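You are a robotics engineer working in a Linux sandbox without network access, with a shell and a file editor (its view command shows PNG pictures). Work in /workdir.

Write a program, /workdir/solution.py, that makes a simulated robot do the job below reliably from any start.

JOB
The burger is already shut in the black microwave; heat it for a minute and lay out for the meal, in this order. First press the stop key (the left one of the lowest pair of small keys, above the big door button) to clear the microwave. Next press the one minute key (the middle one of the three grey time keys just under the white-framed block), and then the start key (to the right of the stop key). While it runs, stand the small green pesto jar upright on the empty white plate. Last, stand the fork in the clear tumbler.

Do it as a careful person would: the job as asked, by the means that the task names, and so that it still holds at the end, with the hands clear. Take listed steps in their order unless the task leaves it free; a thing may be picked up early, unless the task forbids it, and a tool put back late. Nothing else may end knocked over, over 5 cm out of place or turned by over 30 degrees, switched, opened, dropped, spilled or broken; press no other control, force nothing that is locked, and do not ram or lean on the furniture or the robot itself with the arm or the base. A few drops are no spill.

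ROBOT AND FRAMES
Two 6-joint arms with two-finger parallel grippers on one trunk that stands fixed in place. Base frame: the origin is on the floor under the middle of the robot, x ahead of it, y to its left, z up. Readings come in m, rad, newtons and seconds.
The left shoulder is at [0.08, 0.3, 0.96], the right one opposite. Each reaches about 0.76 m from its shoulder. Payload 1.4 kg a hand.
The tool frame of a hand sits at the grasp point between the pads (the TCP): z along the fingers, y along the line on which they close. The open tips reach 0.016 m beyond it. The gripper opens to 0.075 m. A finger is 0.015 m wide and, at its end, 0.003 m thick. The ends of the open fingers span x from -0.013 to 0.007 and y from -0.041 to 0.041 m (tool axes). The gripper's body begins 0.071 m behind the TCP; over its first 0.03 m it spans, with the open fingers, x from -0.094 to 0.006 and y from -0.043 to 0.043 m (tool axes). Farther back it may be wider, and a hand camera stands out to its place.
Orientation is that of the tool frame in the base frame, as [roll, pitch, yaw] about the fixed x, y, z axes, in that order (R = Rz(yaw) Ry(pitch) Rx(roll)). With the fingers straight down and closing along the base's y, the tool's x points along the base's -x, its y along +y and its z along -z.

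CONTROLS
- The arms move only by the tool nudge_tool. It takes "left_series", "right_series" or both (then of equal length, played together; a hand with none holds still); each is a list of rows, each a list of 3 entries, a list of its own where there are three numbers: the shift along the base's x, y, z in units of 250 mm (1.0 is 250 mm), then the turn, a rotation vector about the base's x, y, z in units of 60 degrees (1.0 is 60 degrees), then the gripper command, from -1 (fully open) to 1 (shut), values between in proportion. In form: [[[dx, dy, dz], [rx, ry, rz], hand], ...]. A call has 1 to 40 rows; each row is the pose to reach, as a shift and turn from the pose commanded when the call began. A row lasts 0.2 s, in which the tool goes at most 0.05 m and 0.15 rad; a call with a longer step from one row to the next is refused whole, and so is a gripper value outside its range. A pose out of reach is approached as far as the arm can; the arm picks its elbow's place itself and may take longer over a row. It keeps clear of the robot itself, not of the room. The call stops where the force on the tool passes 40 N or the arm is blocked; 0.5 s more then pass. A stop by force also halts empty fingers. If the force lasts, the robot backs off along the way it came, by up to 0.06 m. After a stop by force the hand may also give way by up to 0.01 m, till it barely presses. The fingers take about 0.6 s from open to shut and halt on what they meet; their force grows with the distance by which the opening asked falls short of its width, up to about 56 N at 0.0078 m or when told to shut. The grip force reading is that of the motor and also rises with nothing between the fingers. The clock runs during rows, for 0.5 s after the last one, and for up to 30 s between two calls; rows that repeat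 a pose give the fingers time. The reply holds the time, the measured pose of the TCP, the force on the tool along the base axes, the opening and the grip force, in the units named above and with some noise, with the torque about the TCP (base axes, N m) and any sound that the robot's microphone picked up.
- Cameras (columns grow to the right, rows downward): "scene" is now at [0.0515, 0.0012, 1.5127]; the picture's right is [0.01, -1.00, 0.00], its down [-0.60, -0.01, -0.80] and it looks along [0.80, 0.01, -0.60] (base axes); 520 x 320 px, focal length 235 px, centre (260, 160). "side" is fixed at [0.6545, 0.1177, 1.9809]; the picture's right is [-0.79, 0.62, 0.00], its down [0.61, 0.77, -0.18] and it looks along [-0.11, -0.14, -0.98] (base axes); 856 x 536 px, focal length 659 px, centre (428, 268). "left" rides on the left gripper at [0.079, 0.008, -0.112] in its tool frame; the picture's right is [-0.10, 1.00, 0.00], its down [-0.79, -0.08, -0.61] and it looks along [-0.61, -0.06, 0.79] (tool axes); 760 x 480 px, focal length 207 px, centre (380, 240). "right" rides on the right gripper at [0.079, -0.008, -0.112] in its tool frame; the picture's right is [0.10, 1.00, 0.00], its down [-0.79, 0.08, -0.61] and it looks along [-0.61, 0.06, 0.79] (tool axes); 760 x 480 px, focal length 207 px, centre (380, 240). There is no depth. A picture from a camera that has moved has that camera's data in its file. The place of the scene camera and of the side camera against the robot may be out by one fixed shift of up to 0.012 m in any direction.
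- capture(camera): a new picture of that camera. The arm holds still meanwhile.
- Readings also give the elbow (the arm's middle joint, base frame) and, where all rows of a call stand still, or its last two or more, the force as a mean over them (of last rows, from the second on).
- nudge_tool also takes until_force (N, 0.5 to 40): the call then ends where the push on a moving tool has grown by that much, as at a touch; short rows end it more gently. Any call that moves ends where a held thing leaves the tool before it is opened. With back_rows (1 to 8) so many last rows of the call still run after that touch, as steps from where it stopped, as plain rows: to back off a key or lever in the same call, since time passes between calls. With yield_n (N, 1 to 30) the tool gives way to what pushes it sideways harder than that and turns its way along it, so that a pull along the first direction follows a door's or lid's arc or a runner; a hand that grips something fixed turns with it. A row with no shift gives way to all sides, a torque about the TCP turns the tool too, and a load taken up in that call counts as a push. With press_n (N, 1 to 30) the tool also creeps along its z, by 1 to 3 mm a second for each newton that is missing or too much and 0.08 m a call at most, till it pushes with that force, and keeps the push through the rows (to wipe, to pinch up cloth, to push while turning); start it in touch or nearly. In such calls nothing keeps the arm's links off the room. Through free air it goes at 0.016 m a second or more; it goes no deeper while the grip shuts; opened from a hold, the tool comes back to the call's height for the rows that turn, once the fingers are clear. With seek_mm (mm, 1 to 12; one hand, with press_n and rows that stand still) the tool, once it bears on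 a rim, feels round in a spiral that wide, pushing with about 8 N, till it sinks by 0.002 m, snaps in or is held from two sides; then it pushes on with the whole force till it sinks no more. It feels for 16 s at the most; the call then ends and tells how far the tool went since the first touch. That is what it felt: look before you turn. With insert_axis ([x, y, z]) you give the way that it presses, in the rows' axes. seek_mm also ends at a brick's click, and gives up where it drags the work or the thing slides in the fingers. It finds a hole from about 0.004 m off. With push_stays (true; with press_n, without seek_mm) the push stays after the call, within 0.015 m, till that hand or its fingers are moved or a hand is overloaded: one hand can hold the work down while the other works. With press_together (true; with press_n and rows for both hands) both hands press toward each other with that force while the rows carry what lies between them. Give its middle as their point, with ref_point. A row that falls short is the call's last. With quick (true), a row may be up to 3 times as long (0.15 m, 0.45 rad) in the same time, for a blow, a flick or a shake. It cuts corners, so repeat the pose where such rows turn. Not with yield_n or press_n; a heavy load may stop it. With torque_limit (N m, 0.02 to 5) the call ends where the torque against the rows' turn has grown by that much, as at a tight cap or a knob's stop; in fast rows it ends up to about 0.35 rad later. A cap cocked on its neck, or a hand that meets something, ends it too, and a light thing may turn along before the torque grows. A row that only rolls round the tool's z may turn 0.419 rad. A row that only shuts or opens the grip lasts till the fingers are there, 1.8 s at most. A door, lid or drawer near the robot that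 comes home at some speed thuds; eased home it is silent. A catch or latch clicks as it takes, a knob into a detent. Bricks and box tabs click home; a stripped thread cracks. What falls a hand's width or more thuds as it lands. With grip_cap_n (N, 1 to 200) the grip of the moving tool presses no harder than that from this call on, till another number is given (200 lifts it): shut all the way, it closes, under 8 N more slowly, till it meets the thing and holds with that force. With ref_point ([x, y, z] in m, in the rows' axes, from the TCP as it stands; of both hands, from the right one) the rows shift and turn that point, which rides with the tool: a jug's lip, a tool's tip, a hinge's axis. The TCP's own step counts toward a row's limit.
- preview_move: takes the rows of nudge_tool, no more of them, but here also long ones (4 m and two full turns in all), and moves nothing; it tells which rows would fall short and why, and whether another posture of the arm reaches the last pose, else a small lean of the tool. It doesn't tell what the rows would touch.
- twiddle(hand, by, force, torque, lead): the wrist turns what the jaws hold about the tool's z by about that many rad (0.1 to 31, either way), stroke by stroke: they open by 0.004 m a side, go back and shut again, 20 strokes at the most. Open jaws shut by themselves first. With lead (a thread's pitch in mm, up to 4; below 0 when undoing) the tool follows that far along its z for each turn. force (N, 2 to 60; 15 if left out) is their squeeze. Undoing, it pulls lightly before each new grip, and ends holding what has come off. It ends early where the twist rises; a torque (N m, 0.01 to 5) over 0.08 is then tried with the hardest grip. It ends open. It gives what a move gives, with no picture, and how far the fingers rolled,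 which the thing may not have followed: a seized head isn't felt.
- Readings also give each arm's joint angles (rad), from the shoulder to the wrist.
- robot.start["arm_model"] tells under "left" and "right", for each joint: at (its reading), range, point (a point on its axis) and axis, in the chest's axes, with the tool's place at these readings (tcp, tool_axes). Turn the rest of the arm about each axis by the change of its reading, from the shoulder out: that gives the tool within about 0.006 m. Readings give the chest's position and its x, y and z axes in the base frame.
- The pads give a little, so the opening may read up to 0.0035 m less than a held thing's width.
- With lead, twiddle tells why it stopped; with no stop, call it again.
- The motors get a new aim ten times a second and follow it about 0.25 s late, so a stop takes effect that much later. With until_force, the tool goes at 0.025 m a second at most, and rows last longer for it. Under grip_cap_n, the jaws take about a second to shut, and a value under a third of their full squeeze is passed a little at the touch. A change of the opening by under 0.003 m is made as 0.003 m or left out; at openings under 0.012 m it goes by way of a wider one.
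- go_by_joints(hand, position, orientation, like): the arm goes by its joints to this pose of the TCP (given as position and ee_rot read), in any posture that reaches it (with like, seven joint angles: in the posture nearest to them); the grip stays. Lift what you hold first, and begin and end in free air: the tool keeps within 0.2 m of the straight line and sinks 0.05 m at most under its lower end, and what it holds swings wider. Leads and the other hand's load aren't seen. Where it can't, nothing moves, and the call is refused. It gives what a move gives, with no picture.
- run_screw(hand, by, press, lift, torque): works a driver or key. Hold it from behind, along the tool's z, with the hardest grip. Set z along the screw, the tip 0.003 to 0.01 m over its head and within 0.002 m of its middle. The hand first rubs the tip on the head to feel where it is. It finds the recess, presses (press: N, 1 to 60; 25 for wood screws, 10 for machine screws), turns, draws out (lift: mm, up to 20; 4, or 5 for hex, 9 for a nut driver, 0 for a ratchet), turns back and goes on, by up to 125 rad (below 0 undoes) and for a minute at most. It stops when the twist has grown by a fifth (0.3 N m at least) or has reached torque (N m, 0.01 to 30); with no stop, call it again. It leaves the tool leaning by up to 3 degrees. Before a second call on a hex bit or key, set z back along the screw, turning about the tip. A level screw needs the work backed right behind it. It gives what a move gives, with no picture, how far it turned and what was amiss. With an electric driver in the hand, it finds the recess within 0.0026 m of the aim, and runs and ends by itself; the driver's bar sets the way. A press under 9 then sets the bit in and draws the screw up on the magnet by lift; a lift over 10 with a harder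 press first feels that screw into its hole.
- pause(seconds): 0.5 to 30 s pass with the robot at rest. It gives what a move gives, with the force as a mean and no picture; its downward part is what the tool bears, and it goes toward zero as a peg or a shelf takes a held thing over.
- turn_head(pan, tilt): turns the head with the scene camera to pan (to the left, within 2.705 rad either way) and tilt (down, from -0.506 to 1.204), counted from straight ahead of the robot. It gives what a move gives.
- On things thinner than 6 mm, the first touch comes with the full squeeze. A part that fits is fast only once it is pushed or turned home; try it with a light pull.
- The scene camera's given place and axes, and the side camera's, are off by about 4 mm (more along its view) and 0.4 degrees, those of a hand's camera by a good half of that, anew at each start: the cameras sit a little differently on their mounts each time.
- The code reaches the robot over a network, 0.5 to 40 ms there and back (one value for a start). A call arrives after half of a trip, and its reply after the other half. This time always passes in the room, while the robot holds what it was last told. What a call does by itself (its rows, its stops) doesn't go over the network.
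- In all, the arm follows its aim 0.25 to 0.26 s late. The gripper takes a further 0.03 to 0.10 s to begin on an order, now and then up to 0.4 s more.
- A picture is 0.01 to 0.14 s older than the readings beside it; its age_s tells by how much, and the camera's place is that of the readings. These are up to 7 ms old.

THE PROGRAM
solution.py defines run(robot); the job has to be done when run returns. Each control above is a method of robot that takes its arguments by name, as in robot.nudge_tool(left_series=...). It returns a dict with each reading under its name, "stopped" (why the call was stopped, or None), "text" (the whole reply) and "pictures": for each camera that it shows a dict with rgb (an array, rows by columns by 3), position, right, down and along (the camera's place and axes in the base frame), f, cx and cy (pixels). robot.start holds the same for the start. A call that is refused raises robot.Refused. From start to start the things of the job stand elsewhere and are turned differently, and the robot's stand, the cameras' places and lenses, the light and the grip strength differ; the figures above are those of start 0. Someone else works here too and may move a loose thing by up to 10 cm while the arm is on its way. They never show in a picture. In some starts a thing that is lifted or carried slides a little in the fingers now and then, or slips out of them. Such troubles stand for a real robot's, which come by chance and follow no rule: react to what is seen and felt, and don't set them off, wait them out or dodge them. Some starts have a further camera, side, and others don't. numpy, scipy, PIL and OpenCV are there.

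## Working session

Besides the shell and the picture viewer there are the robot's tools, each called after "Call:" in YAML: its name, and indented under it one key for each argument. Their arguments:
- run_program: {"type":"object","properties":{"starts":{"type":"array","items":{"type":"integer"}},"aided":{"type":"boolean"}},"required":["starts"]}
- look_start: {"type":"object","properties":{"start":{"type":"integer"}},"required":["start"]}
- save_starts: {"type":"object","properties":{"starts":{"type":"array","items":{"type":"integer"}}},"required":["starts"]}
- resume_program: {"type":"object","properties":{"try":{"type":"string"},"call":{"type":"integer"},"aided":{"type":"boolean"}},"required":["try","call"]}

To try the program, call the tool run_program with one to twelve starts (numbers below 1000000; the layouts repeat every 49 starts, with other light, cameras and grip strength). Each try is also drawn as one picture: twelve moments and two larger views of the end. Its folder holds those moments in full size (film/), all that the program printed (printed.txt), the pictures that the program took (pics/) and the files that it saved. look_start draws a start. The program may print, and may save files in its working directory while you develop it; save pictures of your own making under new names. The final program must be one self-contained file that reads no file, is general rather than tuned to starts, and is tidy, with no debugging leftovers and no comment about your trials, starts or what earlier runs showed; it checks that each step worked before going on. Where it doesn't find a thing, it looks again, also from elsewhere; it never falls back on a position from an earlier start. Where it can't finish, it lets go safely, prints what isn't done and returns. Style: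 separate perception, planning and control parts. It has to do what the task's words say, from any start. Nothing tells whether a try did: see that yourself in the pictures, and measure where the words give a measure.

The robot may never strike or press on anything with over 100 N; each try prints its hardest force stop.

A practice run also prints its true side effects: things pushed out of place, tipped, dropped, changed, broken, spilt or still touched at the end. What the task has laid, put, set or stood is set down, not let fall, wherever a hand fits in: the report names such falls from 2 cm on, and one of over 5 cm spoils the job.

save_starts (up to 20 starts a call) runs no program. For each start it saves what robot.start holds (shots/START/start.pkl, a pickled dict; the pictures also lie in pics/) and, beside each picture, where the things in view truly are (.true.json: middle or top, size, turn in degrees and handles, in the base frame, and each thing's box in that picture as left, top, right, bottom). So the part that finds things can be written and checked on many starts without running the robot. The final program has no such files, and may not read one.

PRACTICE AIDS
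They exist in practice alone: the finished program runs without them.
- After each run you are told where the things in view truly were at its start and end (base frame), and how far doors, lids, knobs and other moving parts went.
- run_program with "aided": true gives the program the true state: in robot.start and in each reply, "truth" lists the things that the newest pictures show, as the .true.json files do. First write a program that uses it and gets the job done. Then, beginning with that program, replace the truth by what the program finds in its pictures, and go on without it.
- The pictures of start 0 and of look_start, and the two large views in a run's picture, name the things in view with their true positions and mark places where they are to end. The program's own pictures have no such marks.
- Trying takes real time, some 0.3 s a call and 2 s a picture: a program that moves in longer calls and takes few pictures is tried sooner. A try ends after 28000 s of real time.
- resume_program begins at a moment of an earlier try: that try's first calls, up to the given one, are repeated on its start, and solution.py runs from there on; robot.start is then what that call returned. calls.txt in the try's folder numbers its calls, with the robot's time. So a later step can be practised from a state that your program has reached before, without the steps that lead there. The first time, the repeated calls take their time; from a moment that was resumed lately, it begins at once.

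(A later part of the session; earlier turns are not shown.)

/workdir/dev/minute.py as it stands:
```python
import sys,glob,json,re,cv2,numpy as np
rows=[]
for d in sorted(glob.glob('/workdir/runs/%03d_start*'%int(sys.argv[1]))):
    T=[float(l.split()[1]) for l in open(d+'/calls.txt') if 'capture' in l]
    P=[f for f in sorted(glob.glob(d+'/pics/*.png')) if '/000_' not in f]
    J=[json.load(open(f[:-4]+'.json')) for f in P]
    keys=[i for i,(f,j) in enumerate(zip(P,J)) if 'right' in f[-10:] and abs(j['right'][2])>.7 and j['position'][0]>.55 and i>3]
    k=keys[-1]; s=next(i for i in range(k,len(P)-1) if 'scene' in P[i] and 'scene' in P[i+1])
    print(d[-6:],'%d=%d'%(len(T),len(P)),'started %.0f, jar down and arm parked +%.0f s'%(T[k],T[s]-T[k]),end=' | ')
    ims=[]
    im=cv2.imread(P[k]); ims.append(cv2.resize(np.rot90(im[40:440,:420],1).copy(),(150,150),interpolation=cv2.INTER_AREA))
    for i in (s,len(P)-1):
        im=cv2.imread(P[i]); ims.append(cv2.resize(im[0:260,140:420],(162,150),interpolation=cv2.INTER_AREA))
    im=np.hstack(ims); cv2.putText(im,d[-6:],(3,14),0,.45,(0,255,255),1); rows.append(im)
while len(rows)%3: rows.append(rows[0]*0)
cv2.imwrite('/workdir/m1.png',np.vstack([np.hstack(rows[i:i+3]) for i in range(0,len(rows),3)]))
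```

View /workdir/m1.png

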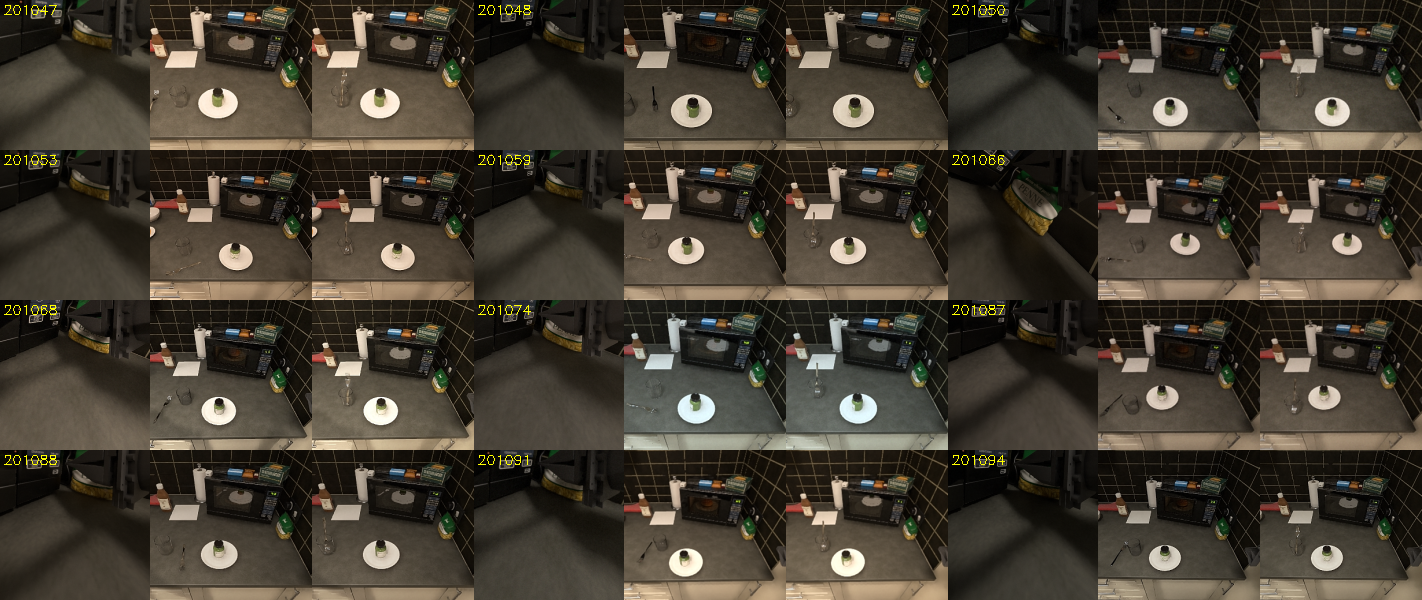

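```bash
cd /workdir; python - <<'EOF'
s=open('dev/minute.py').read()
a=s.index('    ims=[]'); b=s.index('    im=np.hstack(ims)')
s=s[:a]+'''    def crop(i,half):
        im=cv2.imread(P[i]); j=J[i]; A=np.array([j['right'],j['down'],j['along']])
        g=np.linspace(-half,half,110); u,v=np.meshgrid(g*1.2,g); pts=disp+u[...,None]*[-.27,-.96,0]-v[...,None]*[0,0,1]
        l=(pts-j['position'])@A.T; px=(l[...,:2]/np.maximum(l[...,2:],1e-3)*j['f']+[j['cx'],j['cy']]).astype(np.float32)
        return cv2.remap(im,px,None,cv2.INTER_CUBIC)
    jk=J[k]; disp=np.array(jk['position'])+[.085,-.085,0]; disp[2]=1.11
    x=.748 if jk['position'][0]<.68 else .798; y=min((-.309,-.359,-.409),key=lambda y:abs(y-(jk['position'][1]-.075))); disp=np.array([x,y,1.11])
    R=[i for i in range(k+1,s) if 'scene' not in P[i]]; Lf=[i for i in range(s,len(P)) if 'left' in P[i][-9:]]
    ims=[crop(k,.04),crop(R[-1],.05),crop(Lf[-1],.05)]
'''+s[b:]
s=s.replace('%3','%4').replace('i+3','i+4').replace('len(rows),3','len(rows),4')
open('dev/minute.py','w').write(s)
EOF
python dev/minute.py 44 >/dev/null
```

```text
(no output)
```

View /workdir/m1.png

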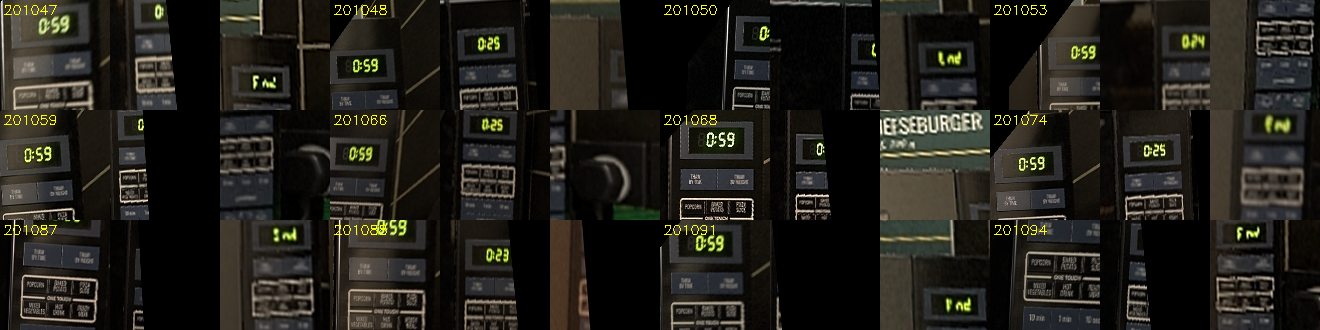

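```bash
cd /workdir; cmp solution.py final_v4.py && echo same
```

```text
same
```

Call:
run_program:
  starts: [201051,201054,201055,201057,201061,201063,201067,201070,201073,201078,201080,201095]

```text
start 201051: the program ran to its end; ended at 107 s after 119 calls; force stops 0; side effects: none; picture: runs/045_start201051/film.png
truly, at the start (base frame, m): stop key middle [0.754, -0.289, 0.976], slid to -0.0 (shut 0.0, open 0.001); one min key middle [0.748, -0.309, 1.046], slid to -0.0 (shut 0.0, open 0.001); start key middle [0.743, -0.327, 0.977], slid to -0.0 (shut 0.0, open 0.001); green pesto jar middle [0.503, -0.165, 0.943], turned -126.0 degrees; side plate middle [0.488, 0.024, 0.91], turned 2.0 degrees; fork middle [0.347, 0.259, 0.911], turned 102.0 degrees; tumbler middle [0.534, 0.31, 0.946], turned 5.0 degrees; lid middle [0.503, -0.165, 0.983], turned -126.0 degrees; pasta bag middle [0.664, -0.409, 0.962], turned -180.0 degrees; microwave wall switch middle [0.666, -0.439, 1.046], turned to 10.0 degrees (shut -10.0, open 10.0); ten sec key middle [0.742, -0.329, 1.046], slid to -0.0 (shut 0.0, open 0.001); ready meal key middle [0.742, -0.329, 1.065], slid to -0.0 (shut 0.0, open 0.001); weight up key middle [0.744, -0.324, 1.012], slid to -0.0 (shut 0.0, open 0.001); pizza key middle [0.742, -0.329, 1.081], slid to -0.0 (shut 0.0, open 0.001); time of day key middle [0.744, -0.324, 0.997], slid to -0.0 (shut 0.0, open 0.001); cook power key middle [0.748, -0.309, 1.031], slid to -0.0 (shut 0.0, open 0.001)
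truly, at the end (base frame, m): stop key middle [0.754, -0.289, 0.976], slid to -0.0 (shut 0.0, open 0.001); one min key middle [0.748, -0.309, 1.046], slid to -0.0 (shut 0.0, open 0.001); start key middle [0.743, -0.327, 0.977], slid to -0.0 (shut 0.0, open 0.001); green pesto jar middle [0.494, 0.027, 0.949], turned -104.0 degrees; side plate middle [0.488, 0.024, 0.91], turned 2.0 degrees; fork middle [0.565, 0.309, 0.991], turned -180.0 degrees; tumbler middle [0.534, 0.31, 0.946], turned 5.0 degrees; microwave wall switch middle [0.666, -0.439, 1.046], turned to 10.0 degrees (shut -10.0, open 10.0)
truly, parts that move: stop key slides from 0 (shut) to 1 (open) mm: -0 at the start, -0 to -0 on the way, -0 at the end; one min key slides from 0 (shut) to 1 (open) mm: -0 at the start, -0 to -0 on the way, -0 at the end; start key slides from 0 (shut) to 1 (open) mm: -0 at the start, -0 to -0 on the way, -0 at the end; microwave wall switch turns from -10 (shut) to 10 (open) degrees: 10 at the start, 10 to 10 on the way, 10 at the end; ten sec key slides from 0 (shut) to 1 (open) mm: -0 at the start, -0 to -0 on the way, -0 at the end; ready meal key slides from 0 (shut) to 1 (open) mm: -0 at the start, -0 to -0 on the way, -0 at the end; weight up key slides from 0 (shut) to 1 (open) mm: -0 at the start, -0 to -0 on the way, -0 at the end; pizza key slides from 0 (shut) to 1 (open) mm: -0 at the start, -0 to -0 on the way, -0 at the end
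Done.

start 201054: the program ran to its end; ended at 110 s after 117 calls; force stops 0; side effects: none; picture: runs/045_start201054/film.png
truly, at the start (base frame, m): stop key middle [0.804, -0.389, 0.976], slid to -0.0 (shut 0.0, open 0.001); one min key middle [0.798, -0.409, 1.046], slid to -0.0 (shut 0.0, open 0.001); start key middle [0.793, -0.427, 0.977], slid to -0.0 (shut 0.0, open 0.001); green pesto jar middle [0.56, -0.264, 0.943], turned -30.0 degrees; side plate middle [0.529, -0.1, 0.91], turned 94.0 degrees; fork middle [0.413, 0.224, 0.911], turned 109.0 degrees; tumbler middle [0.519, 0.111, 0.946], turned 173.0 degrees; lid middle [0.56, -0.264, 0.983], turned -30.0 degrees; top drawer middle [0.592, 0.367, 0.779], slid to 0.0 (shut 0.0, open 0.475); second drawer middle [0.592, 0.367, 0.635], slid to 0.0 (shut 0.0, open 0.475); right cupboard door middle [0.394, -0.235, 0.51], turned to 0.0 degrees (shut 0.0, open 108.0)
truly, at the end (base frame, m): stop key middle [0.804, -0.389, 0.976], slid to -0.0 (shut 0.0, open 0.001); one min key middle [0.798, -0.409, 1.046], slid to -0.0 (shut 0.0, open 0.001); start key middle [0.793, -0.427, 0.977], slid to -0.0 (shut 0.0, open 0.001); green pesto jar middle [0.54, -0.095, 0.949], turned -9.0 degrees; side plate middle [0.529, -0.1, 0.91], turned 94.0 degrees; fork middle [0.546, 0.099, 0.989], turned -19.0 degrees; tumbler middle [0.519, 0.111, 0.946], turned 173.0 degrees; lid middle [0.54, -0.095, 0.989], turned -9.0 degrees
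truly, parts that move: stop key slides from 0 (shut) to 1 (open) mm: -0 at the start, -0 to -0 on the way, -0 at the end; one min key slides from 0 (shut) to 1 (open) mm: -0 at the start, -0 to -0 on the way, -0 at the end; start key slides from 0 (shut) to 1 (open) mm: -0 at the start, -0 to -0 on the way, -0 at the end; top drawer slides from 0 (shut) to 475 (open) mm: 0 at the start, 0 to 0 on the way, 0 at the end; second drawer slides from 0 (shut) to 475 (open) mm: 0 at the start, 0 to 0 on the way, 0 at the end; right cupboard door turns from 0 (shut) to 108 (open) degrees: 0 at the start, 0 to 0 on the way, 0 at the end; thaw by weight key slides from 0 (shut) to 1 (open) mm: -0 at the start, -0 to -0 on the way, -0 at the end; pizza key slides from 0 (shut) to 1 (open) mm: -0 at the start, -0 to -0 on the way, -0 at the end
Done.

start 201055: the program ran to its end; ended at 116 s after 126 calls; force stops 0; side effects: none; picture: runs/045_start201055/film.png
truly, at the start (base frame, m): stop key middle [0.804, -0.289, 0.976], slid to -0.0 (shut 0.0, open 0.001); one min key middle [0.798, -0.309, 1.046], slid to -0.0 (shut 0.0, open 0.001); start key middle [0.793, -0.327, 0.977], slid to -0.0 (shut 0.0, open 0.001); green pesto jar middle [0.516, -0.209, 0.943], turned 148.0 degrees; side plate middle [0.588, 0.017, 0.91], turned -83.0 degrees; fork middle [0.484, 0.286, 0.911], turned 82.0 degrees; tumbler middle [0.608, 0.206, 0.946], turned 168.0 degrees; lid middle [0.516, -0.209, 0.983], turned 148.0 degrees; top drawer middle [0.592, 0.467, 0.779], slid to 0.0 (shut 0.0, open 0.475); second drawer middle [0.592, 0.467, 0.635], slid to 0.0 (shut 0.0, open 0.475); right cupboard door middle [0.394, -0.135, 0.51], turned to 0.0 degrees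 (shut 0.0, open 108.0); pasta bag middle [0.714, -0.409, 0.962], turned -180.0 degrees
truly, at the end (base frame, m): stop key middle [0.804, -0.289, 0.976], slid to -0.0 (shut 0.0, open 0.001); one min key middle [0.798, -0.309, 1.046], slid to -0.0 (shut 0.0, open 0.001); start key middle [0.793, -0.327, 0.977], slid to -0.0 (shut 0.0, open 0.001); green pesto jar middle [0.587, 0.022, 0.949], turned 167.0 degrees; side plate middle [0.588, 0.017, 0.91], turned -83.0 degrees; fork middle [0.639, 0.2, 0.99], turned 170.0 degrees; tumbler middle [0.608, 0.206, 0.946], turned 168.0 degrees
truly, parts that move: stop key slides from 0 (shut) to 1 (open) mm: -0 at the start, -0 to -0 on the way, -0 at the end; one min key slides from 0 (shut) to 1 (open) mm: -0 at the start, -0 to -0 on the way, -0 at the end; start key slides from 0 (shut) to 1 (open) mm: -0 at the start, -0 to -0 on the way, -0 at the end; top drawer slides from 0 (shut) to 475 (open) mm: 0 at the start, 0 to 0 on the way, 0 at the end; second drawer slides from 0 (shut) to 475 (open) mm: 0 at the start, 0 to 0 on the way, 0 at the end; right cupboard door turns from 0 (shut) to 108 (open) degrees: 0 at the start, 0 to 0 on the way, 0 at the end; pizza key slides from 0 (shut) to 1 (open) mm: -0 at the start, -0 to -0 on the way, -0 at the end; thaw by weight key slides from 0 (shut) to 1 (open) mm: -0 at the start, -0 to -0 on the way, -0 at the end
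Done.

start 201057: the program ran to its end; ended at 112 s after 125 calls; force stops 0; side effects: none; picture: runs/045_start201057/film.png
truly, at the start (base frame, m): stop key middle [0.804, -0.289, 0.976], slid to -0.0 (shut 0.0, open 0.001); one min key middle [0.798, -0.309, 1.046], slid to -0.0 (shut 0.0, open 0.001); start key middle [0.793, -0.327, 0.977], slid to -0.0 (shut 0.0, open 0.001); green pesto jar middle [0.453, -0.212, 0.943], turned 129.0 degrees; side plate middle [0.507, 0.004, 0.91], turned -5.0 degrees; fork middle [0.397, 0.286, 0.911], turned -114.0 degrees; tumbler middle [0.592, 0.337, 0.946], turned -25.0 degrees; lid middle [0.453, -0.212, 0.983], turned 128.0 degrees; top drawer middle [0.592, 0.467, 0.779], slid to 0.0 (shut 0.0, open 0.475); second drawer middle [0.592, 0.467, 0.635], slid to 0.0 (shut 0.0, open 0.475); right cupboard door middle [0.394, -0.135, 0.51], turned to 0.0 degrees (shut 0.0, open 108.0); pasta bag middle [0.714, -0.409, 0.962], turned -180.0 degrees
truly, at the end (base frame, m): stop key middle [0.804, -0.289, 0.976], slid to -0.0 (shut 0.0, open 0.001); one min key middle [0.798, -0.309, 1.046], slid to -0.0 (shut 0.0, open 0.001); start key middle [0.793, -0.327, 0.977], slid to -0.0 (shut 0.0, open 0.001); green pesto jar middle [0.509, 0.004, 0.949], turned 152.0 degrees; side plate middle [0.507, 0.004, 0.91], turned -5.0 degrees; fork middle [0.623, 0.344, 0.99], turned -167.0 degrees; tumbler middle [0.592, 0.337, 0.946], turned -24.0 degrees; lid middle [0.509, 0.004, 0.989], turned 152.0 degrees; microwave wall switch middle [0.716, -0.439, 1.046], turned to 10.0 degrees (shut -10.0, open 10.0)
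truly, parts that move: stop key slides from 0 (shut) to 1 (open) mm: -0 at the start, -0 to -0 on the way, -0 at the end; one min key slides from 0 (shut) to 1 (open) mm: -0 at the start, -0 to -0 on the way, -0 at the end; start key slides from 0 (shut) to 1 (open) mm: -0 at the start, -0 to -0 on the way, -0 at the end; top drawer slides from 0 (shut) to 475 (open) mm: 0 at the start, 0 to 0 on the way, 0 at the end; second drawer slides from 0 (shut) to 475 (open) mm: 0 at the start, 0 to 0 on the way, 0 at the end; right cupboard door turns from 0 (shut) to 108 (open) degrees: 0 at the start, 0 to 0 on the way, 0 at the end; microwave wall switch turns from -10 (shut) to 10 (open) degrees: 10 at the start, 10 to 10 on the way, 10 at the end; pizza key slides from 0 (shut) to 1 (open) mm: -0 at the start, -0 to -0 on the way, -0 at the end
Done.

start 201061: the program ran to its end; ended at 131 s after 133 calls; force stops 0; side effects: none; picture: runs/045_start201061/film.png
truly, at the start (base frame, m): stop key middle [0.804, -0.339, 0.976], slid to -0.0 (shut 0.0, open 0.001); one min key middle [0.798, -0.359, 1.046], slid to -0.0 (shut 0.0, open 0.001); start key middle [0.793, -0.377, 0.977], slid to -0.0 (shut 0.0, open 0.001); green pesto jar middle [0.524, -0.254, 0.943], turned -58.0 degrees; side plate middle [0.531, -0.042, 0.91], turned -80.0 degrees; fork middle [0.442, 0.207, 0.911], turned -117.0 degrees; tumbler middle [0.586, 0.267, 0.946], turned -105.0 degrees; lid middle [0.524, -0.254, 0.983], turned -58.0 degrees; top drawer middle [0.592, 0.417, 0.779], slid to 0.0 (shut 0.0, open 0.475); second drawer middle [0.592, 0.417, 0.635], slid to 0.0 (shut 0.0, open 0.475); right cupboard door middle [0.394, -0.185, 0.51], turned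 to 0.0 degrees (shut 0.0, open 108.0); pasta bag middle [0.714, -0.459, 0.962], turned -180.0 degrees
truly, at the end (base frame, m): stop key middle [0.804, -0.339, 0.976], slid to -0.0 (shut 0.0, open 0.001); one min key middle [0.798, -0.359, 1.046], slid to -0.0 (shut 0.0, open 0.001); start key middle [0.793, -0.377, 0.977], slid to -0.0 (shut 0.0, open 0.001); green pesto jar middle [0.528, -0.051, 0.949], turned -42.0 degrees; side plate middle [0.531, -0.042, 0.91], turned -80.0 degrees; fork middle [0.616, 0.268, 0.989], turned 7.0 degrees; tumbler middle [0.586, 0.267, 0.946], turned -105.0 degrees; lid middle [0.528, -0.051, 0.989], turned -42.0 degrees
truly, parts that move: stop key slides from 0 (shut) to 1 (open) mm: -0 at the start, -0 to -0 on the way, -0 at the end; one min key slides from 0 (shut) to 1 (open) mm: -0 at the start, -0 to -0 on the way, -0 at the end; start key slides from 0 (shut) to 1 (open) mm: -0 at the start, -0 to -0 on the way, -0 at the end; top drawer slides from 0 (shut) to 475 (open) mm: 0 at the start, 0 to 0 on the way, 0 at the end; second drawer slides from 0 (shut) to 475 (open) mm: 0 at the start, 0 to 0 on the way, 0 at the end; right cupboard door turns from 0 (shut) to 108 (open) degrees: 0 at the start, 0 to 0 on the way, 0 at the end; pizza key slides from 0 (shut) to 1 (open) mm: -0 at the start, -0 to -0 on the way, -0 at the end; ready meal key slides from 0 (shut) to 1 (open) mm: -0 at the start, -0 to -0 on the way, -0 at the end
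Setback: the microwave's keys are not to be seen.
Done.

start 201063: the program ran to its end; ended at 113 s after 127 calls; force stops 0; side effects: none; picture: runs/045_start201063/film.png
truly, at the start (base frame, m): stop key middle [0.754, -0.339, 0.976], slid to -0.0 (shut 0.0, open 0.001); one min key middle [0.748, -0.359, 1.046], slid to -0.0 (shut 0.0, open 0.001); start key middle [0.743, -0.377, 0.977], slid to -0.0 (shut 0.0, open 0.001); green pesto jar middle [0.363, -0.269, 0.943], turned -6.0 degrees; side plate middle [0.542, -0.049, 0.91], turned 14.0 degrees; fork middle [0.399, 0.193, 0.911], turned -80.0 degrees; tumbler middle [0.534, 0.206, 0.946], turned 21.0 degrees; lid middle [0.363, -0.269, 0.983], turned -6.0 degrees; pasta bag middle [0.664, -0.459, 0.962], turned -180.0 degrees; microwave wall switch middle [0.666, -0.489, 1.046], turned to 10.0 degrees (shut -10.0, open 10.0); ten sec key middle [0.742, -0.379, 1.046], slid to -0.0 (shut 0.0, open 0.001); cook power key middle [0.748, -0.359, 1.031], slid to -0.0 (shut 0.0, open 0.001); ready meal key middle [0.742, -0.379, 1.065], slid to -0.0 (shut 0.0, open 0.001); hot drink key middle [0.748, -0.359, 1.065], slid to -0.0 (shut 0.0, open 0.001); weight up key middle [0.744, -0.374, 1.012], slid to -0.0 (shut 0.0, open 0.001); ten min key middle [0.754, -0.338, 1.046], slid to -0.0 (shut 0.0, open 0.001)
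truly, at the end (base frame, m): stop key middle [0.754, -0.339, 0.976], slid to -0.0 (shut 0.0, open 0.001); one min key middle [0.748, -0.359, 1.046], slid to -0.0 (shut 0.0, open 0.001); start key middle [0.743, -0.377, 0.977], slid to -0.0 (shut 0.0, open 0.001); green pesto jar middle [0.542, -0.04, 0.949], turned 15.0 degrees; side plate middle [0.542, -0.049, 0.91], turned 14.0 degrees; fork middle [0.565, 0.199, 0.991], turned 170.0 degrees; tumbler middle [0.534, 0.206, 0.946], turned 21.0 degrees; microwave wall switch middle [0.666, -0.489, 1.046], turned to 10.0 degrees (shut -10.0, open 10.0); lid middle [0.542, -0.04, 0.989], turned 15.0 degrees
truly, parts that move: stop key slides from 0 (shut) to 1 (open) mm: -0 at the start, -0 to -0 on the way, -0 at the end; one min key slides from 0 (shut) to 1 (open) mm: -0 at the start, -0 to -0 on the way, -0 at the end; start key slides from 0 (shut) to 1 (open) mm: -0 at the start, -0 to -0 on the way, -0 at the end; microwave wall switch turns from -10 (shut) to 10 (open) degrees: 10 at the start, 10 to 10 on the way, 10 at the end; ten sec key slides from 0 (shut) to 1 (open) mm: -0 at the start, -0 to -0 on the way, -0 at the end; cook power key slides from 0 (shut) to 1 (open) mm: -0 at the start, -0 to -0 on the way, -0 at the end; ready meal key slides from 0 (shut) to 1 (open) mm: -0 at the start, -0 to -0 on the way, -0 at the end; hot drink key slides from 0 (shut) to 1 (open) mm: -0 at the start, -0 to -0 on the way, -0 at the end
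Done.

start 201067: the program ran to its end; ended at 112 s after 122 calls; force stops 0; side effects: none; picture: runs/045_start201067/film.png
truly, at the start (base frame, m): stop key middle [0.754, -0.289, 0.976], slid to -0.0 (shut 0.0, open 0.001); one min key middle [0.748, -0.309, 1.046], slid to -0.0 (shut 0.0, open 0.001); start key middle [0.743, -0.327, 0.977], slid to -0.0 (shut 0.0, open 0.001); green pesto jar middle [0.388, -0.12, 0.943], turned -106.0 degrees; side plate middle [0.511, 0.048, 0.91], turned 5.0 degrees; fork middle [0.345, 0.216, 0.911], turned -105.0 degrees; tumbler middle [0.444, 0.298, 0.946], turned 177.0 degrees; lid middle [0.388, -0.12, 0.983], turned -107.0 degrees; pasta bag middle [0.664, -0.409, 0.962], turned -180.0 degrees; microwave wall switch middle [0.666, -0.439, 1.046], turned to 10.0 degrees (shut -10.0, open 10.0); ten sec key middle [0.742, -0.329, 1.046], slid to -0.0 (shut 0.0, open 0.001); weight up key middle [0.744, -0.324, 1.012], slid to -0.0 (shut 0.0, open 0.001); ready meal key middle [0.742, -0.329, 1.065], slid to -0.0 (shut 0.0, open 0.001); time of day key middle [0.744, -0.324, 0.997], slid to -0.0 (shut 0.0, open 0.001); cook power key middle [0.748, -0.309, 1.031], slid to -0.0 (shut 0.0, open 0.001); pizza key middle [0.742, -0.329, 1.081], slid to -0.0 (shut 0.0, open 0.001)
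truly, at the end (base frame, m): stop key middle [0.754, -0.289, 0.976], slid to -0.0 (shut 0.0, open 0.001); one min key middle [0.748, -0.309, 1.046], slid to -0.0 (shut 0.0, open 0.001); start key middle [0.743, -0.327, 0.977], slid to -0.0 (shut 0.0, open 0.001); green pesto jar middle [0.513, 0.052, 0.949], turned -94.0 degrees; side plate middle [0.511, 0.048, 0.91], turned 4.0 degrees; fork middle [0.473, 0.304, 0.989], turned 6.0 degrees; tumbler middle [0.444, 0.298, 0.946], turned 177.0 degrees; microwave wall switch middle [0.666, -0.439, 1.046], turned to 10.0 degrees (shut -10.0, open 10.0); pasta bag middle [0.664, -0.409, 0.962], turned -180.0 degrees
truly, parts that move: stop key slides from 0 (shut) to 1 (open) mm: -0 at the start, -0 to -0 on the way, -0 at the end; one min key slides from 0 (shut) to 1 (open) mm: -0 at the start, -0 to -0 on the way, -0 at the end; start key slides from 0 (shut) to 1 (open) mm: -0 at the start, -0 to -0 on the way, -0 at the end; microwave wall switch turns from -10 (shut) to 10 (open) degrees: 10 at the start, 10 to 10 on the way, 10 at the end; ten sec key slides from 0 (shut) to 1 (open) mm: -0 at the start, -0 to -0 on the way, -0 at the end; weight up key slides from 0 (shut) to 1 (open) mm: -0 at the start, -0 to -0 on the way, -0 at the end; ready meal key slides from 0 (shut) to 1 (open) mm: -0 at the start, -0 to -0 on the way, -0 at the end; time of day key slides from 0 (shut) to 1 (open) mm: -0 at the start, -0 to -0 on the way, -0 at the end
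Done.

start 201070: the program ran to its end; ended at 103 s after 118 calls; force stops 0; side effects: none; picture: runs/045_start201070/film.png
truly, at the start (base frame, m): stop key middle [0.804, -0.289, 0.976], slid to -0.0 (shut 0.0, open 0.001); one min key middle [0.798, -0.309, 1.046], slid to -0.0 (shut 0.0, open 0.001); start key middle [0.793, -0.327, 0.977], slid to -0.0 (shut 0.0, open 0.001); green pesto jar middle [0.51, -0.206, 0.943], turned -139.0 degrees; side plate middle [0.455, 0.039, 0.91], turned -56.0 degrees; fork middle [0.466, 0.225, 0.911], turned 175.0 degrees; tumbler middle [0.587, 0.326, 0.946], turned -133.0 degrees; lid middle [0.51, -0.206, 0.983], turned -139.0 degrees; top drawer middle [0.592, 0.467, 0.779], slid to 0.0 (shut 0.0, open 0.475); second drawer middle [0.592, 0.467, 0.635], slid to 0.0 (shut 0.0, open 0.475); right cupboard door middle [0.394, -0.135, 0.51], turned to 0.0 degrees (shut 0.0, open 108.0); pasta bag middle [0.714, -0.409, 0.962], turned -180.0 degrees
truly, at the end (base frame, m): stop key middle [0.804, -0.289, 0.976], slid to -0.0 (shut 0.0, open 0.001); one min key middle [0.798, -0.309, 1.046], slid to -0.0 (shut 0.0, open 0.001); start key middle [0.793, -0.327, 0.977], slid to -0.0 (shut 0.0, open 0.001); green pesto jar middle [0.456, 0.038, 0.949], turned -110.0 degrees; side plate middle [0.455, 0.039, 0.91], turned -56.0 degrees; fork middle [0.617, 0.332, 0.99], turned -168.0 degrees; tumbler middle [0.587, 0.326, 0.946], turned -133.0 degrees; lid middle [0.456, 0.038, 0.989], turned -110.0 degrees
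truly, parts that move: stop key slides from 0 (shut) to 1 (open) mm: -0 at the start, -0 to -0 on the way, -0 at the end; one min key slides from 0 (shut) to 1 (open) mm: -0 at the start, -0 to -0 on the way, -0 at the end; start key slides from 0 (shut) to 1 (open) mm: -0 at the start, -0 to -0 on the way, -0 at the end; top drawer slides from 0 (shut) to 475 (open) mm: 0 at the start, 0 to 0 on the way, 0 at the end; second drawer slides from 0 (shut) to 475 (open) mm: 0 at the start, 0 to 0 on the way, 0 at the end; right cupboard door turns from 0 (shut) to 108 (open) degrees: 0 at the start, 0 to 0 on the way, 0 at the end; thaw by weight key slides from 0 (shut) to 1 (open) mm: -0 at the start, -0 to -0 on the way, -0 at the end; pizza key slides from 0 (shut) to 1 (open) mm: -0 at the start, -0 to -0 on the way, -0 at the end
Done.

start 201073: the program ran to its end; ended at 110 s after 119 calls; force stops 0; side effects: none; picture: runs/045_start201073/film.png
truly, at the start (base frame, m): stop key middle [0.804, -0.289, 0.976], slid to -0.0 (shut 0.0, open 0.001); one min key middle [0.798, -0.309, 1.046], slid to -0.0 (shut 0.0, open 0.001); start key middle [0.793, -0.327, 0.977], slid to -0.0 (shut 0.0, open 0.001); green pesto jar middle [0.578, -0.245, 0.943], turned 20.0 degrees; side plate middle [0.608, -0.087, 0.91], turned -177.0 degrees; fork middle [0.369, 0.275, 0.911], turned 83.0 degrees; tumbler middle [0.529, 0.112, 0.946], turned -129.0 degrees; lid middle [0.578, -0.245, 0.983], turned 20.0 degrees; top drawer middle [0.592, 0.467, 0.779], slid to 0.0 (shut 0.0, open 0.475); second drawer middle [0.592, 0.467, 0.635], slid to 0.0 (shut 0.0, open 0.475); right cupboard door middle [0.394, -0.135, 0.51], turned to 0.0 degrees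 (shut 0.0, open 108.0); pasta bag middle [0.714, -0.409, 0.962], turned -180.0 degrees
truly, at the end (base frame, m): stop key middle [0.804, -0.289, 0.976], slid to -0.0 (shut 0.0, open 0.001); one min key middle [0.798, -0.309, 1.046], slid to -0.0 (shut 0.0, open 0.001); start key middle [0.793, -0.327, 0.977], slid to -0.0 (shut 0.0, open 0.001); green pesto jar middle [0.612, -0.087, 0.949], turned 38.0 degrees; side plate middle [0.608, -0.087, 0.91], turned -177.0 degrees; fork middle [0.559, 0.105, 0.99], turned 166.0 degrees; tumbler middle [0.529, 0.112, 0.946], turned -129.0 degrees; lid middle [0.612, -0.087, 0.989], turned 38.0 degrees
truly, parts that move: stop key slides from 0 (shut) to 1 (open) mm: -0 at the start, -0 to -0 on the way, -0 at the end; one min key slides from 0 (shut) to 1 (open) mm: -0 at the start, -0 to -0 on the way, -0 at the end; start key slides from 0 (shut) to 1 (open) mm: -0 at the start, -0 to -0 on the way, -0 at the end; top drawer slides from 0 (shut) to 475 (open) mm: 0 at the start, 0 to 0 on the way, 0 at the end; second drawer slides from 0 (shut) to 475 (open) mm: 0 at the start, 0 to 0 on the way, 0 at the end; right cupboard door turns from 0 (shut) to 108 (open) degrees: 0 at the start, 0 to 0 on the way, 0 at the end; microwave wall switch turns from -10 (shut) to 10 (open) degrees: 10 at the start, 10 to 10 on the way, 10 at the end; pizza key slides from 0 (shut) to 1 (open) mm: -0 at the start, -0 to -0 on the way, -0 at the end
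Done.

start 201078: the program ran to its end; ended at 115 s after 123 calls; force stops 0; side effects: none; picture: runs/045_start201078/film.png
truly, at the start (base frame, m): stop key middle [0.804, -0.289, 0.976], slid to -0.0 (shut 0.0, open 0.001); one min key middle [0.798, -0.309, 1.046], slid to -0.0 (shut 0.0, open 0.001); start key middle [0.793, -0.327, 0.977], slid to -0.0 (shut 0.0, open 0.001); green pesto jar middle [0.595, -0.153, 0.943], turned 97.0 degrees; side plate middle [0.56, 0.045, 0.91], turned -87.0 degrees; fork middle [0.446, 0.359, 0.911], turned 118.0 degrees; tumbler middle [0.604, 0.219, 0.946], turned -177.0 degrees; lid middle [0.595, -0.153, 0.983], turned 97.0 degrees; top drawer middle [0.592, 0.467, 0.779], slid to 0.0 (shut 0.0, open 0.475); second drawer middle [0.592, 0.467, 0.635], slid to 0.0 (shut 0.0, open 0.475); right cupboard door middle [0.394, -0.135, 0.51], turned to 0.0 degrees (shut 0.0, open 108.0); pasta bag middle [0.714, -0.409, 0.962], turned -180.0 degrees
truly, at the end (base frame, m): stop key middle [0.804, -0.289, 0.976], slid to -0.0 (shut 0.0, open 0.001); one min key middle [0.798, -0.309, 1.046], slid to -0.0 (shut 0.0, open 0.001); start key middle [0.793, -0.327, 0.977], slid to -0.0 (shut 0.0, open 0.001); green pesto jar middle [0.555, 0.041, 0.949], turned 117.0 degrees; side plate middle [0.56, 0.045, 0.91], turned -87.0 degrees; fork middle [0.635, 0.216, 0.99], turned 174.0 degrees; tumbler middle [0.604, 0.219, 0.946], turned -177.0 degrees
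truly, parts that move: stop key slides from 0 (shut) to 1 (open) mm: -0 at the start, -0 to -0 on the way, -0 at the end; one min key slides from 0 (shut) to 1 (open) mm: -0 at the start, -0 to -0 on the way, -0 at the end; start key slides from 0 (shut) to 1 (open) mm: -0 at the start, -0 to -0 on the way, -0 at the end; top drawer slides from 0 (shut) to 475 (open) mm: 0 at the start, 0 to 0 on the way, 0 at the end; second drawer slides from 0 (shut) to 475 (open) mm: 0 at the start, 0 to 0 on the way, 0 at the end; right cupboard door turns from 0 (shut) to 108 (open) degrees: 0 at the start, 0 to 0 on the way, 0 at the end; thaw by weight key slides from 0 (shut) to 1 (open) mm: -0 at the start, -0 to -0 on the way, -0 at the end; pizza key slides from 0 (shut) to 1 (open) mm: -0 at the start, -0 to -0 on the way, -0 at the end
Done.

start 201080: the program ran to its end; ended at 212 s after 219 calls; force stops 0; side effects: none; picture: runs/045_start201080/film.png
truly, at the start (base frame, m): stop key middle [0.754, -0.389, 0.976], slid to -0.0 (shut 0.0, open 0.001); one min key middle [0.748, -0.409, 1.046], slid to -0.0 (shut 0.0, open 0.001); start key middle [0.743, -0.427, 0.977], slid to -0.0 (shut 0.0, open 0.001); green pesto jar middle [0.554, -0.357, 0.943], turned -111.0 degrees; side plate middle [0.517, -0.12, 0.91], turned 122.0 degrees; fork middle [0.361, 0.217, 0.911], turned 104.0 degrees; tumbler middle [0.553, 0.182, 0.946], turned 22.0 degrees; lid middle [0.554, -0.357, 0.983], turned -111.0 degrees; top drawer middle [0.542, 0.367, 0.779], slid to 0.0 (shut 0.0, open 0.475); cheese slice middle [0.645, 0.54, 0.909]; cheese saucer middle [0.645, 0.54, 0.91], turned -90.0 degrees; microwave wall switch middle [0.666, -0.539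, 1.046], turned to 10.0 degrees (shut -10.0, open 10.0); pasta bag middle [0.664, -0.509, 0.962], turned -180.0 degrees
truly, at the end (base frame, m): stop key middle [0.754, -0.389, 0.976], slid to -0.0 (shut 0.0, open 0.001); one min key middle [0.748, -0.409, 1.046], slid to -0.0 (shut 0.0, open 0.001); start key middle [0.743, -0.427, 0.977], slid to -0.0 (shut 0.0, open 0.001); green pesto jar middle [0.525, -0.117, 0.949], turned -90.0 degrees; side plate middle [0.517, -0.12, 0.91], turned 122.0 degrees; fork middle [0.584, 0.175, 0.99], turned 166.0 degrees; tumbler middle [0.553, 0.182, 0.946], turned 22.0 degrees; lid middle [0.525, -0.117, 0.989], turned -90.0 degrees; microwave wall switch middle [0.666, -0.539, 1.046], turned to 10.0 degrees (shut -10.0, open 10.0)
truly, parts that move: stop key slides from 0 (shut) to 1 (open) mm: -0 at the start, -0 to -0 on the way, -0 at the end; one min key slides from 0 (shut) to 1 (open) mm: -0 at the start, -0 to -0 on the way, -0 at the end; start key slides from 0 (shut) to 1 (open) mm: -0 at the start, -0 to -0 on the way, -0 at the end; top drawer slides from 0 (shut) to 475 (open) mm: 0 at the start, 0 to 0 on the way, 0 at the end; microwave wall switch turns from -10 (shut) to 10 (open) degrees: 10 at the start, 10 to 10 on the way, 10 at the end; pizza key slides from 0 (shut) to 1 (open) mm: -0 at the start, -0 to -0 on the way, -0 at the end; ready meal key slides from 0 (shut) to 1 (open) mm: -0 at the start, -0 to -0 on the way, -0 at the end; thaw by weight key slides from 0 (shut) to 1 (open) mm: -0 at the start, -0 to -0 on the way, -0 at the end
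Setback: a move was cut short: stopped in row 4 (left hand): the held thing left the tool; the commanded pose is now the measured one.
Done.

start 201095: the program ran to its end; ended at 121 s after 130 calls; force stops 0; side effects: none; picture: runs/045_start201095/film.png
truly, at the start (base frame, m): stop key middle [0.804, -0.289, 0.976], slid to -0.0 (shut 0.0, open 0.001); start key middle [0.793, -0.327, 0.977], slid to -0.0 (shut 0.0, open 0.001); green pesto jar middle [0.522, -0.018, 0.943], turned -82.0 degrees; side plate middle [0.601, 0.141, 0.91], turned 90.0 degrees; fork middle [0.388, 0.246, 0.911], turned 114.0 degrees; tumbler middle [0.592, 0.302, 0.946], turned -86.0 degrees; lid middle [0.522, -0.018, 0.983], turned -82.0 degrees; top drawer middle [0.592, 0.467, 0.779], slid to 0.0 (shut 0.0, open 0.475); right cupboard door middle [0.394, -0.135, 0.51], turned to 0.0 degrees (shut 0.0, open 108.0); pasta bag middle [0.714, -0.409, 0.962], turned -180.0 degrees; second drawer middle [0.592, 0.467, 0.635], slid to 0.0 (shut 0.0, open 0.475)
truly, at the end (base frame, m): stop key middle [0.804, -0.289, 0.976], slid to -0.0 (shut 0.0, open 0.001); one min key middle [0.798, -0.309, 1.046], slid to -0.0 (shut 0.0, open 0.001); start key middle [0.793, -0.327, 0.977], slid to -0.0 (shut 0.0, open 0.001); green pesto jar middle [0.605, 0.139, 0.949], turned -64.0 degrees; side plate middle [0.601, 0.141, 0.91], turned 90.0 degrees; fork middle [0.623, 0.299, 0.99], turned 176.0 degrees; tumbler middle [0.592, 0.302, 0.946], turned -86.0 degrees; microwave wall switch middle [0.716, -0.439, 1.046], turned to 10.0 degrees (shut -10.0, open 10.0)
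truly, parts that move: stop key slides from 0 (shut) to 1 (open) mm: -0 at the start, -0 to -0 on the way, -0 at the end; start key slides from 0 (shut) to 1 (open) mm: -0 at the start, -0 to -0 on the way, -0 at the end; top drawer slides from 0 (shut) to 475 (open) mm: 0 at the start, 0 to 0 on the way, 0 at the end; right cupboard door turns from 0 (shut) to 108 (open) degrees: 0 at the start, 0 to 0 on the way, 0 at the end; second drawer slides from 0 (shut) to 475 (open) mm: 0 at the start, 0 to 0 on the way, 0 at the end; one min key slides from 0 (shut) to 1 (open) mm: -0 at the start, -0 to -0 on the way, -0 at the end; pizza key slides from 0 (shut) to 1 (open) mm: -0 at the start, -0 to -0 on the way, -0 at the end; thaw by weight key slides from 0 (shut) to 1 (open) mm: -0 at the start, -0 to -0 on the way, -0 at the end
Done.
```

```bash
cd /workdir; python dev/minute.py 45; echo; ls runs/045_start201061/pics/*.png | sed 's/.*pics.//; s/.png//' | head -45 | tr '\n' ' '
```

```text
201051 51=51 started 32, jar down and arm parked +33 s | 201054 50=50 started 31, jar down and arm parked +33 s | 201055 52=52 started 32, jar down and arm parked +36 s | 201057 53=53 started 33, jar down and arm parked +36 s | 201061 59=59 started 50, jar down and arm parked +36 s | 201063 55=55 started 32, jar down and arm parked +38 s | 201067 52=52 started 31, jar down and arm parked +37 s | 201070 52=52 started 30, jar down and arm parked +34 s | 201073 50=50 started 32, jar down and arm parked +32 s | 201078 51=51 started 33, jar down and arm parked +37 s | 201080 87=87 started 66, jar down and arm parked +56 s | 201095 57=57 started 33, jar down and arm parked +45 s | 
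000_left 000_right 000_scene 000_side 002_left 003_right 006_scene 007_scene 008_scene 009_scene 010_scene 012_right 013_right 016_right 017_right 018_right 019_right 024_scene 025_scene 027_right 028_right 031_right 033_right 035_right 037_right 041_right 043_right 045_right 047_right 050_right 052_right 054_right 056_right 058_right 061_right 065_right 067_right 069_right 075_scene 076_right 078_right 080_right 082_right 085_right 087_right 
```

View /workdir/m1.png

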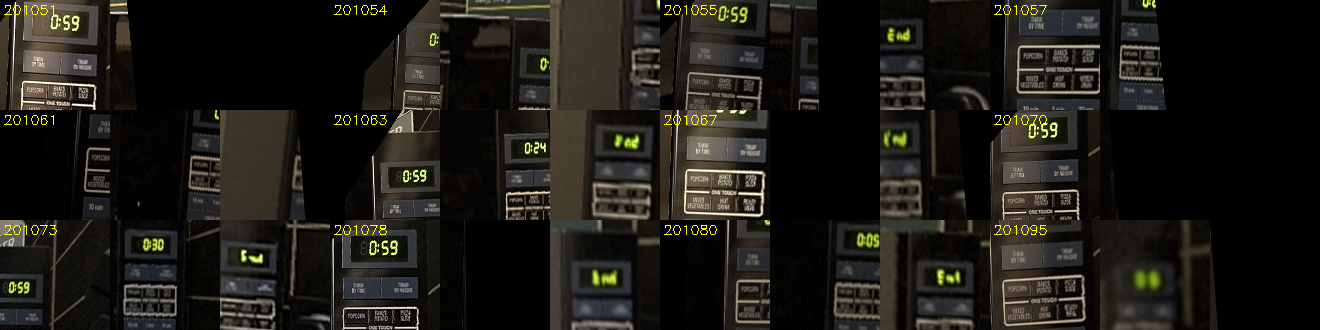

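```bash
cd /workdir && cmp solution.py final_v4.py && echo same && wc -l solution.py && python dev/lint.py 120; ls runs | tail -30; ls runs/045_start201061 runs/045_start201061/pics | head -120
```

```text
same
1707 solution.py
unused arg plate_shape distance
1707 lines; >120: 0 >130: 0 >140: 0
['print(f"Setback: {setback}.")', 'print(f"Not done: {\', \'.join(list(steps)[index:])} ({trouble}).")', 'print("Done.")']
041_start201034
041_start201036
041_start201038
041_start201042
042_start201042
043_start201042
044_start201047
044_start201048
044_start201050
044_start201053
044_start201059
044_start201066
044_start201068
044_start201074
044_start201087
044_start201088
044_start201091
044_start201094
045_start201051
045_start201054
045_start201055
045_start201057
045_start201061
045_start201063
045_start201067
045_start201070
045_start201073
045_start201078
045_start201080
045_start201095
runs/045_start201061:
calls.txt
film
film.png
pics
printed.txt
solution.py

runs/045_start201061/pics:
000_left.json
000_left.png
000_right.json
000_right.png
000_scene.json
000_scene.png
000_side.json
000_side.png
002_left.json
002_left.png
003_right.json
003_right.png
006_scene.json
006_scene.png
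007_scene.json
007_scene.png
008_scene.json
008_scene.png
009_scene.json
009_scene.png
010_scene.json
010_scene.png
012_right.json
012_right.png
013_right.json
013_right.png
016_right.json
016_right.png
017_right.json
017_right.png
018_right.json
018_right.png
019_right.json
019_right.png
024_scene.json
024_scene.png
025_scene.json
025_scene.png
027_right.json
027_right.png
028_right.json
028_right.png
031_right.json
031_right.png
033_right.json
033_right.png
035_right.json
035_right.png
037_right.json
037_right.png
041_right.json
041_right.png
043_right.json
043_right.png
045_right.json
045_right.png
047_right.json
047_right.png
050_right.json
050_right.png
052_right.json
052_right.png
054_right.json
054_right.png
056_right.json
056_right.png
058_right.json
058_right.png
061_right.json
061_right.png
065_right.json
065_right.png
067_right.json
067_right.png
069_right.json
069_right.png
075_scene.json
075_scene.png
076_right.json
076_right.png
078_right.json
078_right.png
080_right.json
080_right.png
082_right.json
082_right.png
085_right.json
085_right.png
087_right.json
087_right.png
089_right.json
089_right.png
091_right.json
091_right.png
094_right.json
094_right.png
095_right.json
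095_right.png
106_right.json
106_right.png
109_scene.json
109_scene.png
110_scene.json
110_scene.png
112_left.json
112_left.png
115_left.json
115_left.png
117_left.json
117_left.png
120_left.json
```

```bash
cd /workdir && cat runs/045_start201061/printed.txt; echo ------; cat runs/045_start201080/printed.txt; echo -----; cat dev/mont.py; cat dev/minute.py
```

```text
Setback: the microwave's keys are not to be seen.
Done.
------
Setback: a move was cut short: stopped in row 4 (left hand): the held thing left the tool; the commanded pose is now the measured one.
Done.
-----
import sys,cv2,numpy as np,glob
cols,sc=int(sys.argv[1]),float(sys.argv[2]); ims=[]; d=None
for a in sys.argv[3:]:
    if ':' in a: r,s=a.split(':'); d=sorted(glob.glob('/workdir/runs/%03d_start%s*'%(int(r),s)))[0]; continue
    f=glob.glob(d+'/pics/%03d_*.png'%int(a.rstrip('m')))[0]; im=cv2.imread(f)
    if 'scene' not in f: im=im[::-1,::-1]
    if a.endswith('m'): h,w=im.shape[:2]; im=im[h//4:,w//8:w-w//8] 
    im=cv2.resize(im,(int(760*sc),int(480*sc)),interpolation=cv2.INTER_AREA); cv2.putText(im,'%s #%s'%(s,a),(3,14),0,.45,(0,255,255),1); ims.append(im)
while len(ims)%cols: ims.append(ims[0]*0)
cv2.imwrite('/workdir/m1.png',np.vstack([np.hstack(ims[i:i+cols]) for i in range(0,len(ims),cols)]))
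import sys,glob,json,re,cv2,numpy as np
rows=[]
for d in sorted(glob.glob('/workdir/runs/%03d_start*'%int(sys.argv[1]))):
    T=[float(l.split()[1]) for l in open(d+'/calls.txt') if 'capture' in l]
    P=[f for f in sorted(glob.glob(d+'/pics/*.png')) if '/000_' not in f]
    J=[json.load(open(f[:-4]+'.json')) for f in P]
    keys=[i for i,(f,j) in enumerate(zip(P,J)) if 'right' in f[-10:] and abs(j['right'][2])>.7 and j['position'][0]>.55 and i>3]
    k=keys[-1]; s=next(i for i in range(k,len(P)-1) if 'scene' in P[i] and 'scene' in P[i+1])
    print(d[-6:],'%d=%d'%(len(T),len(P)),'started %.0f, jar down and arm parked +%.0f s'%(T[k],T[s]-T[k]),end=' | ')
    def crop(i,half):
        im=cv2.imread(P[i]); j=J[i]; A=np.array([j['right'],j['down'],j['along']])
        g=np.linspace(-half,half,110); u,v=np.meshgrid(g*1.2,g); pts=disp+u[...,None]*[-.27,-.96,0]-v[...,None]*[0,0,1]
        l=(pts-j['position'])@A.T; px=(l[...,:2]/np.maximum(l[...,2:],1e-3)*j['f']+[j['cx'],j['cy']]).astype(np.float32)
        return cv2.remap(im,px,None,cv2.INTER_CUBIC)
    jk=J[k]; disp=np.array(jk['position'])+[.085,-.085,0]; disp[2]=1.11
    x=.748 if jk['position'][0]<.68 else .798; y=min((-.309,-.359,-.409),key=lambda y:abs(y-(jk['position'][1]-.075))); disp=np.array([x,y,1.11])
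    R=[i for i in range(k+1,s) if 'scene' not in P[i]]; Lf=[i for i in range(s,len(P)) if 'left' in P[i][-9:]]
    ims=[crop(k,.04),crop(R[-1],.05),crop(Lf[-1],.05)]
    im=np.hstack(ims); cv2.putText(im,d[-6:],(3,14),0,.45,(0,255,255),1); rows.append(im)
while len(rows)%4: rows.append(rows[0]*0)
cv2.imwrite('/workdir/m1.png',np.vstack([np.hstack(rows[i:i+4]) for i in range(0,len(rows),4)]))
```

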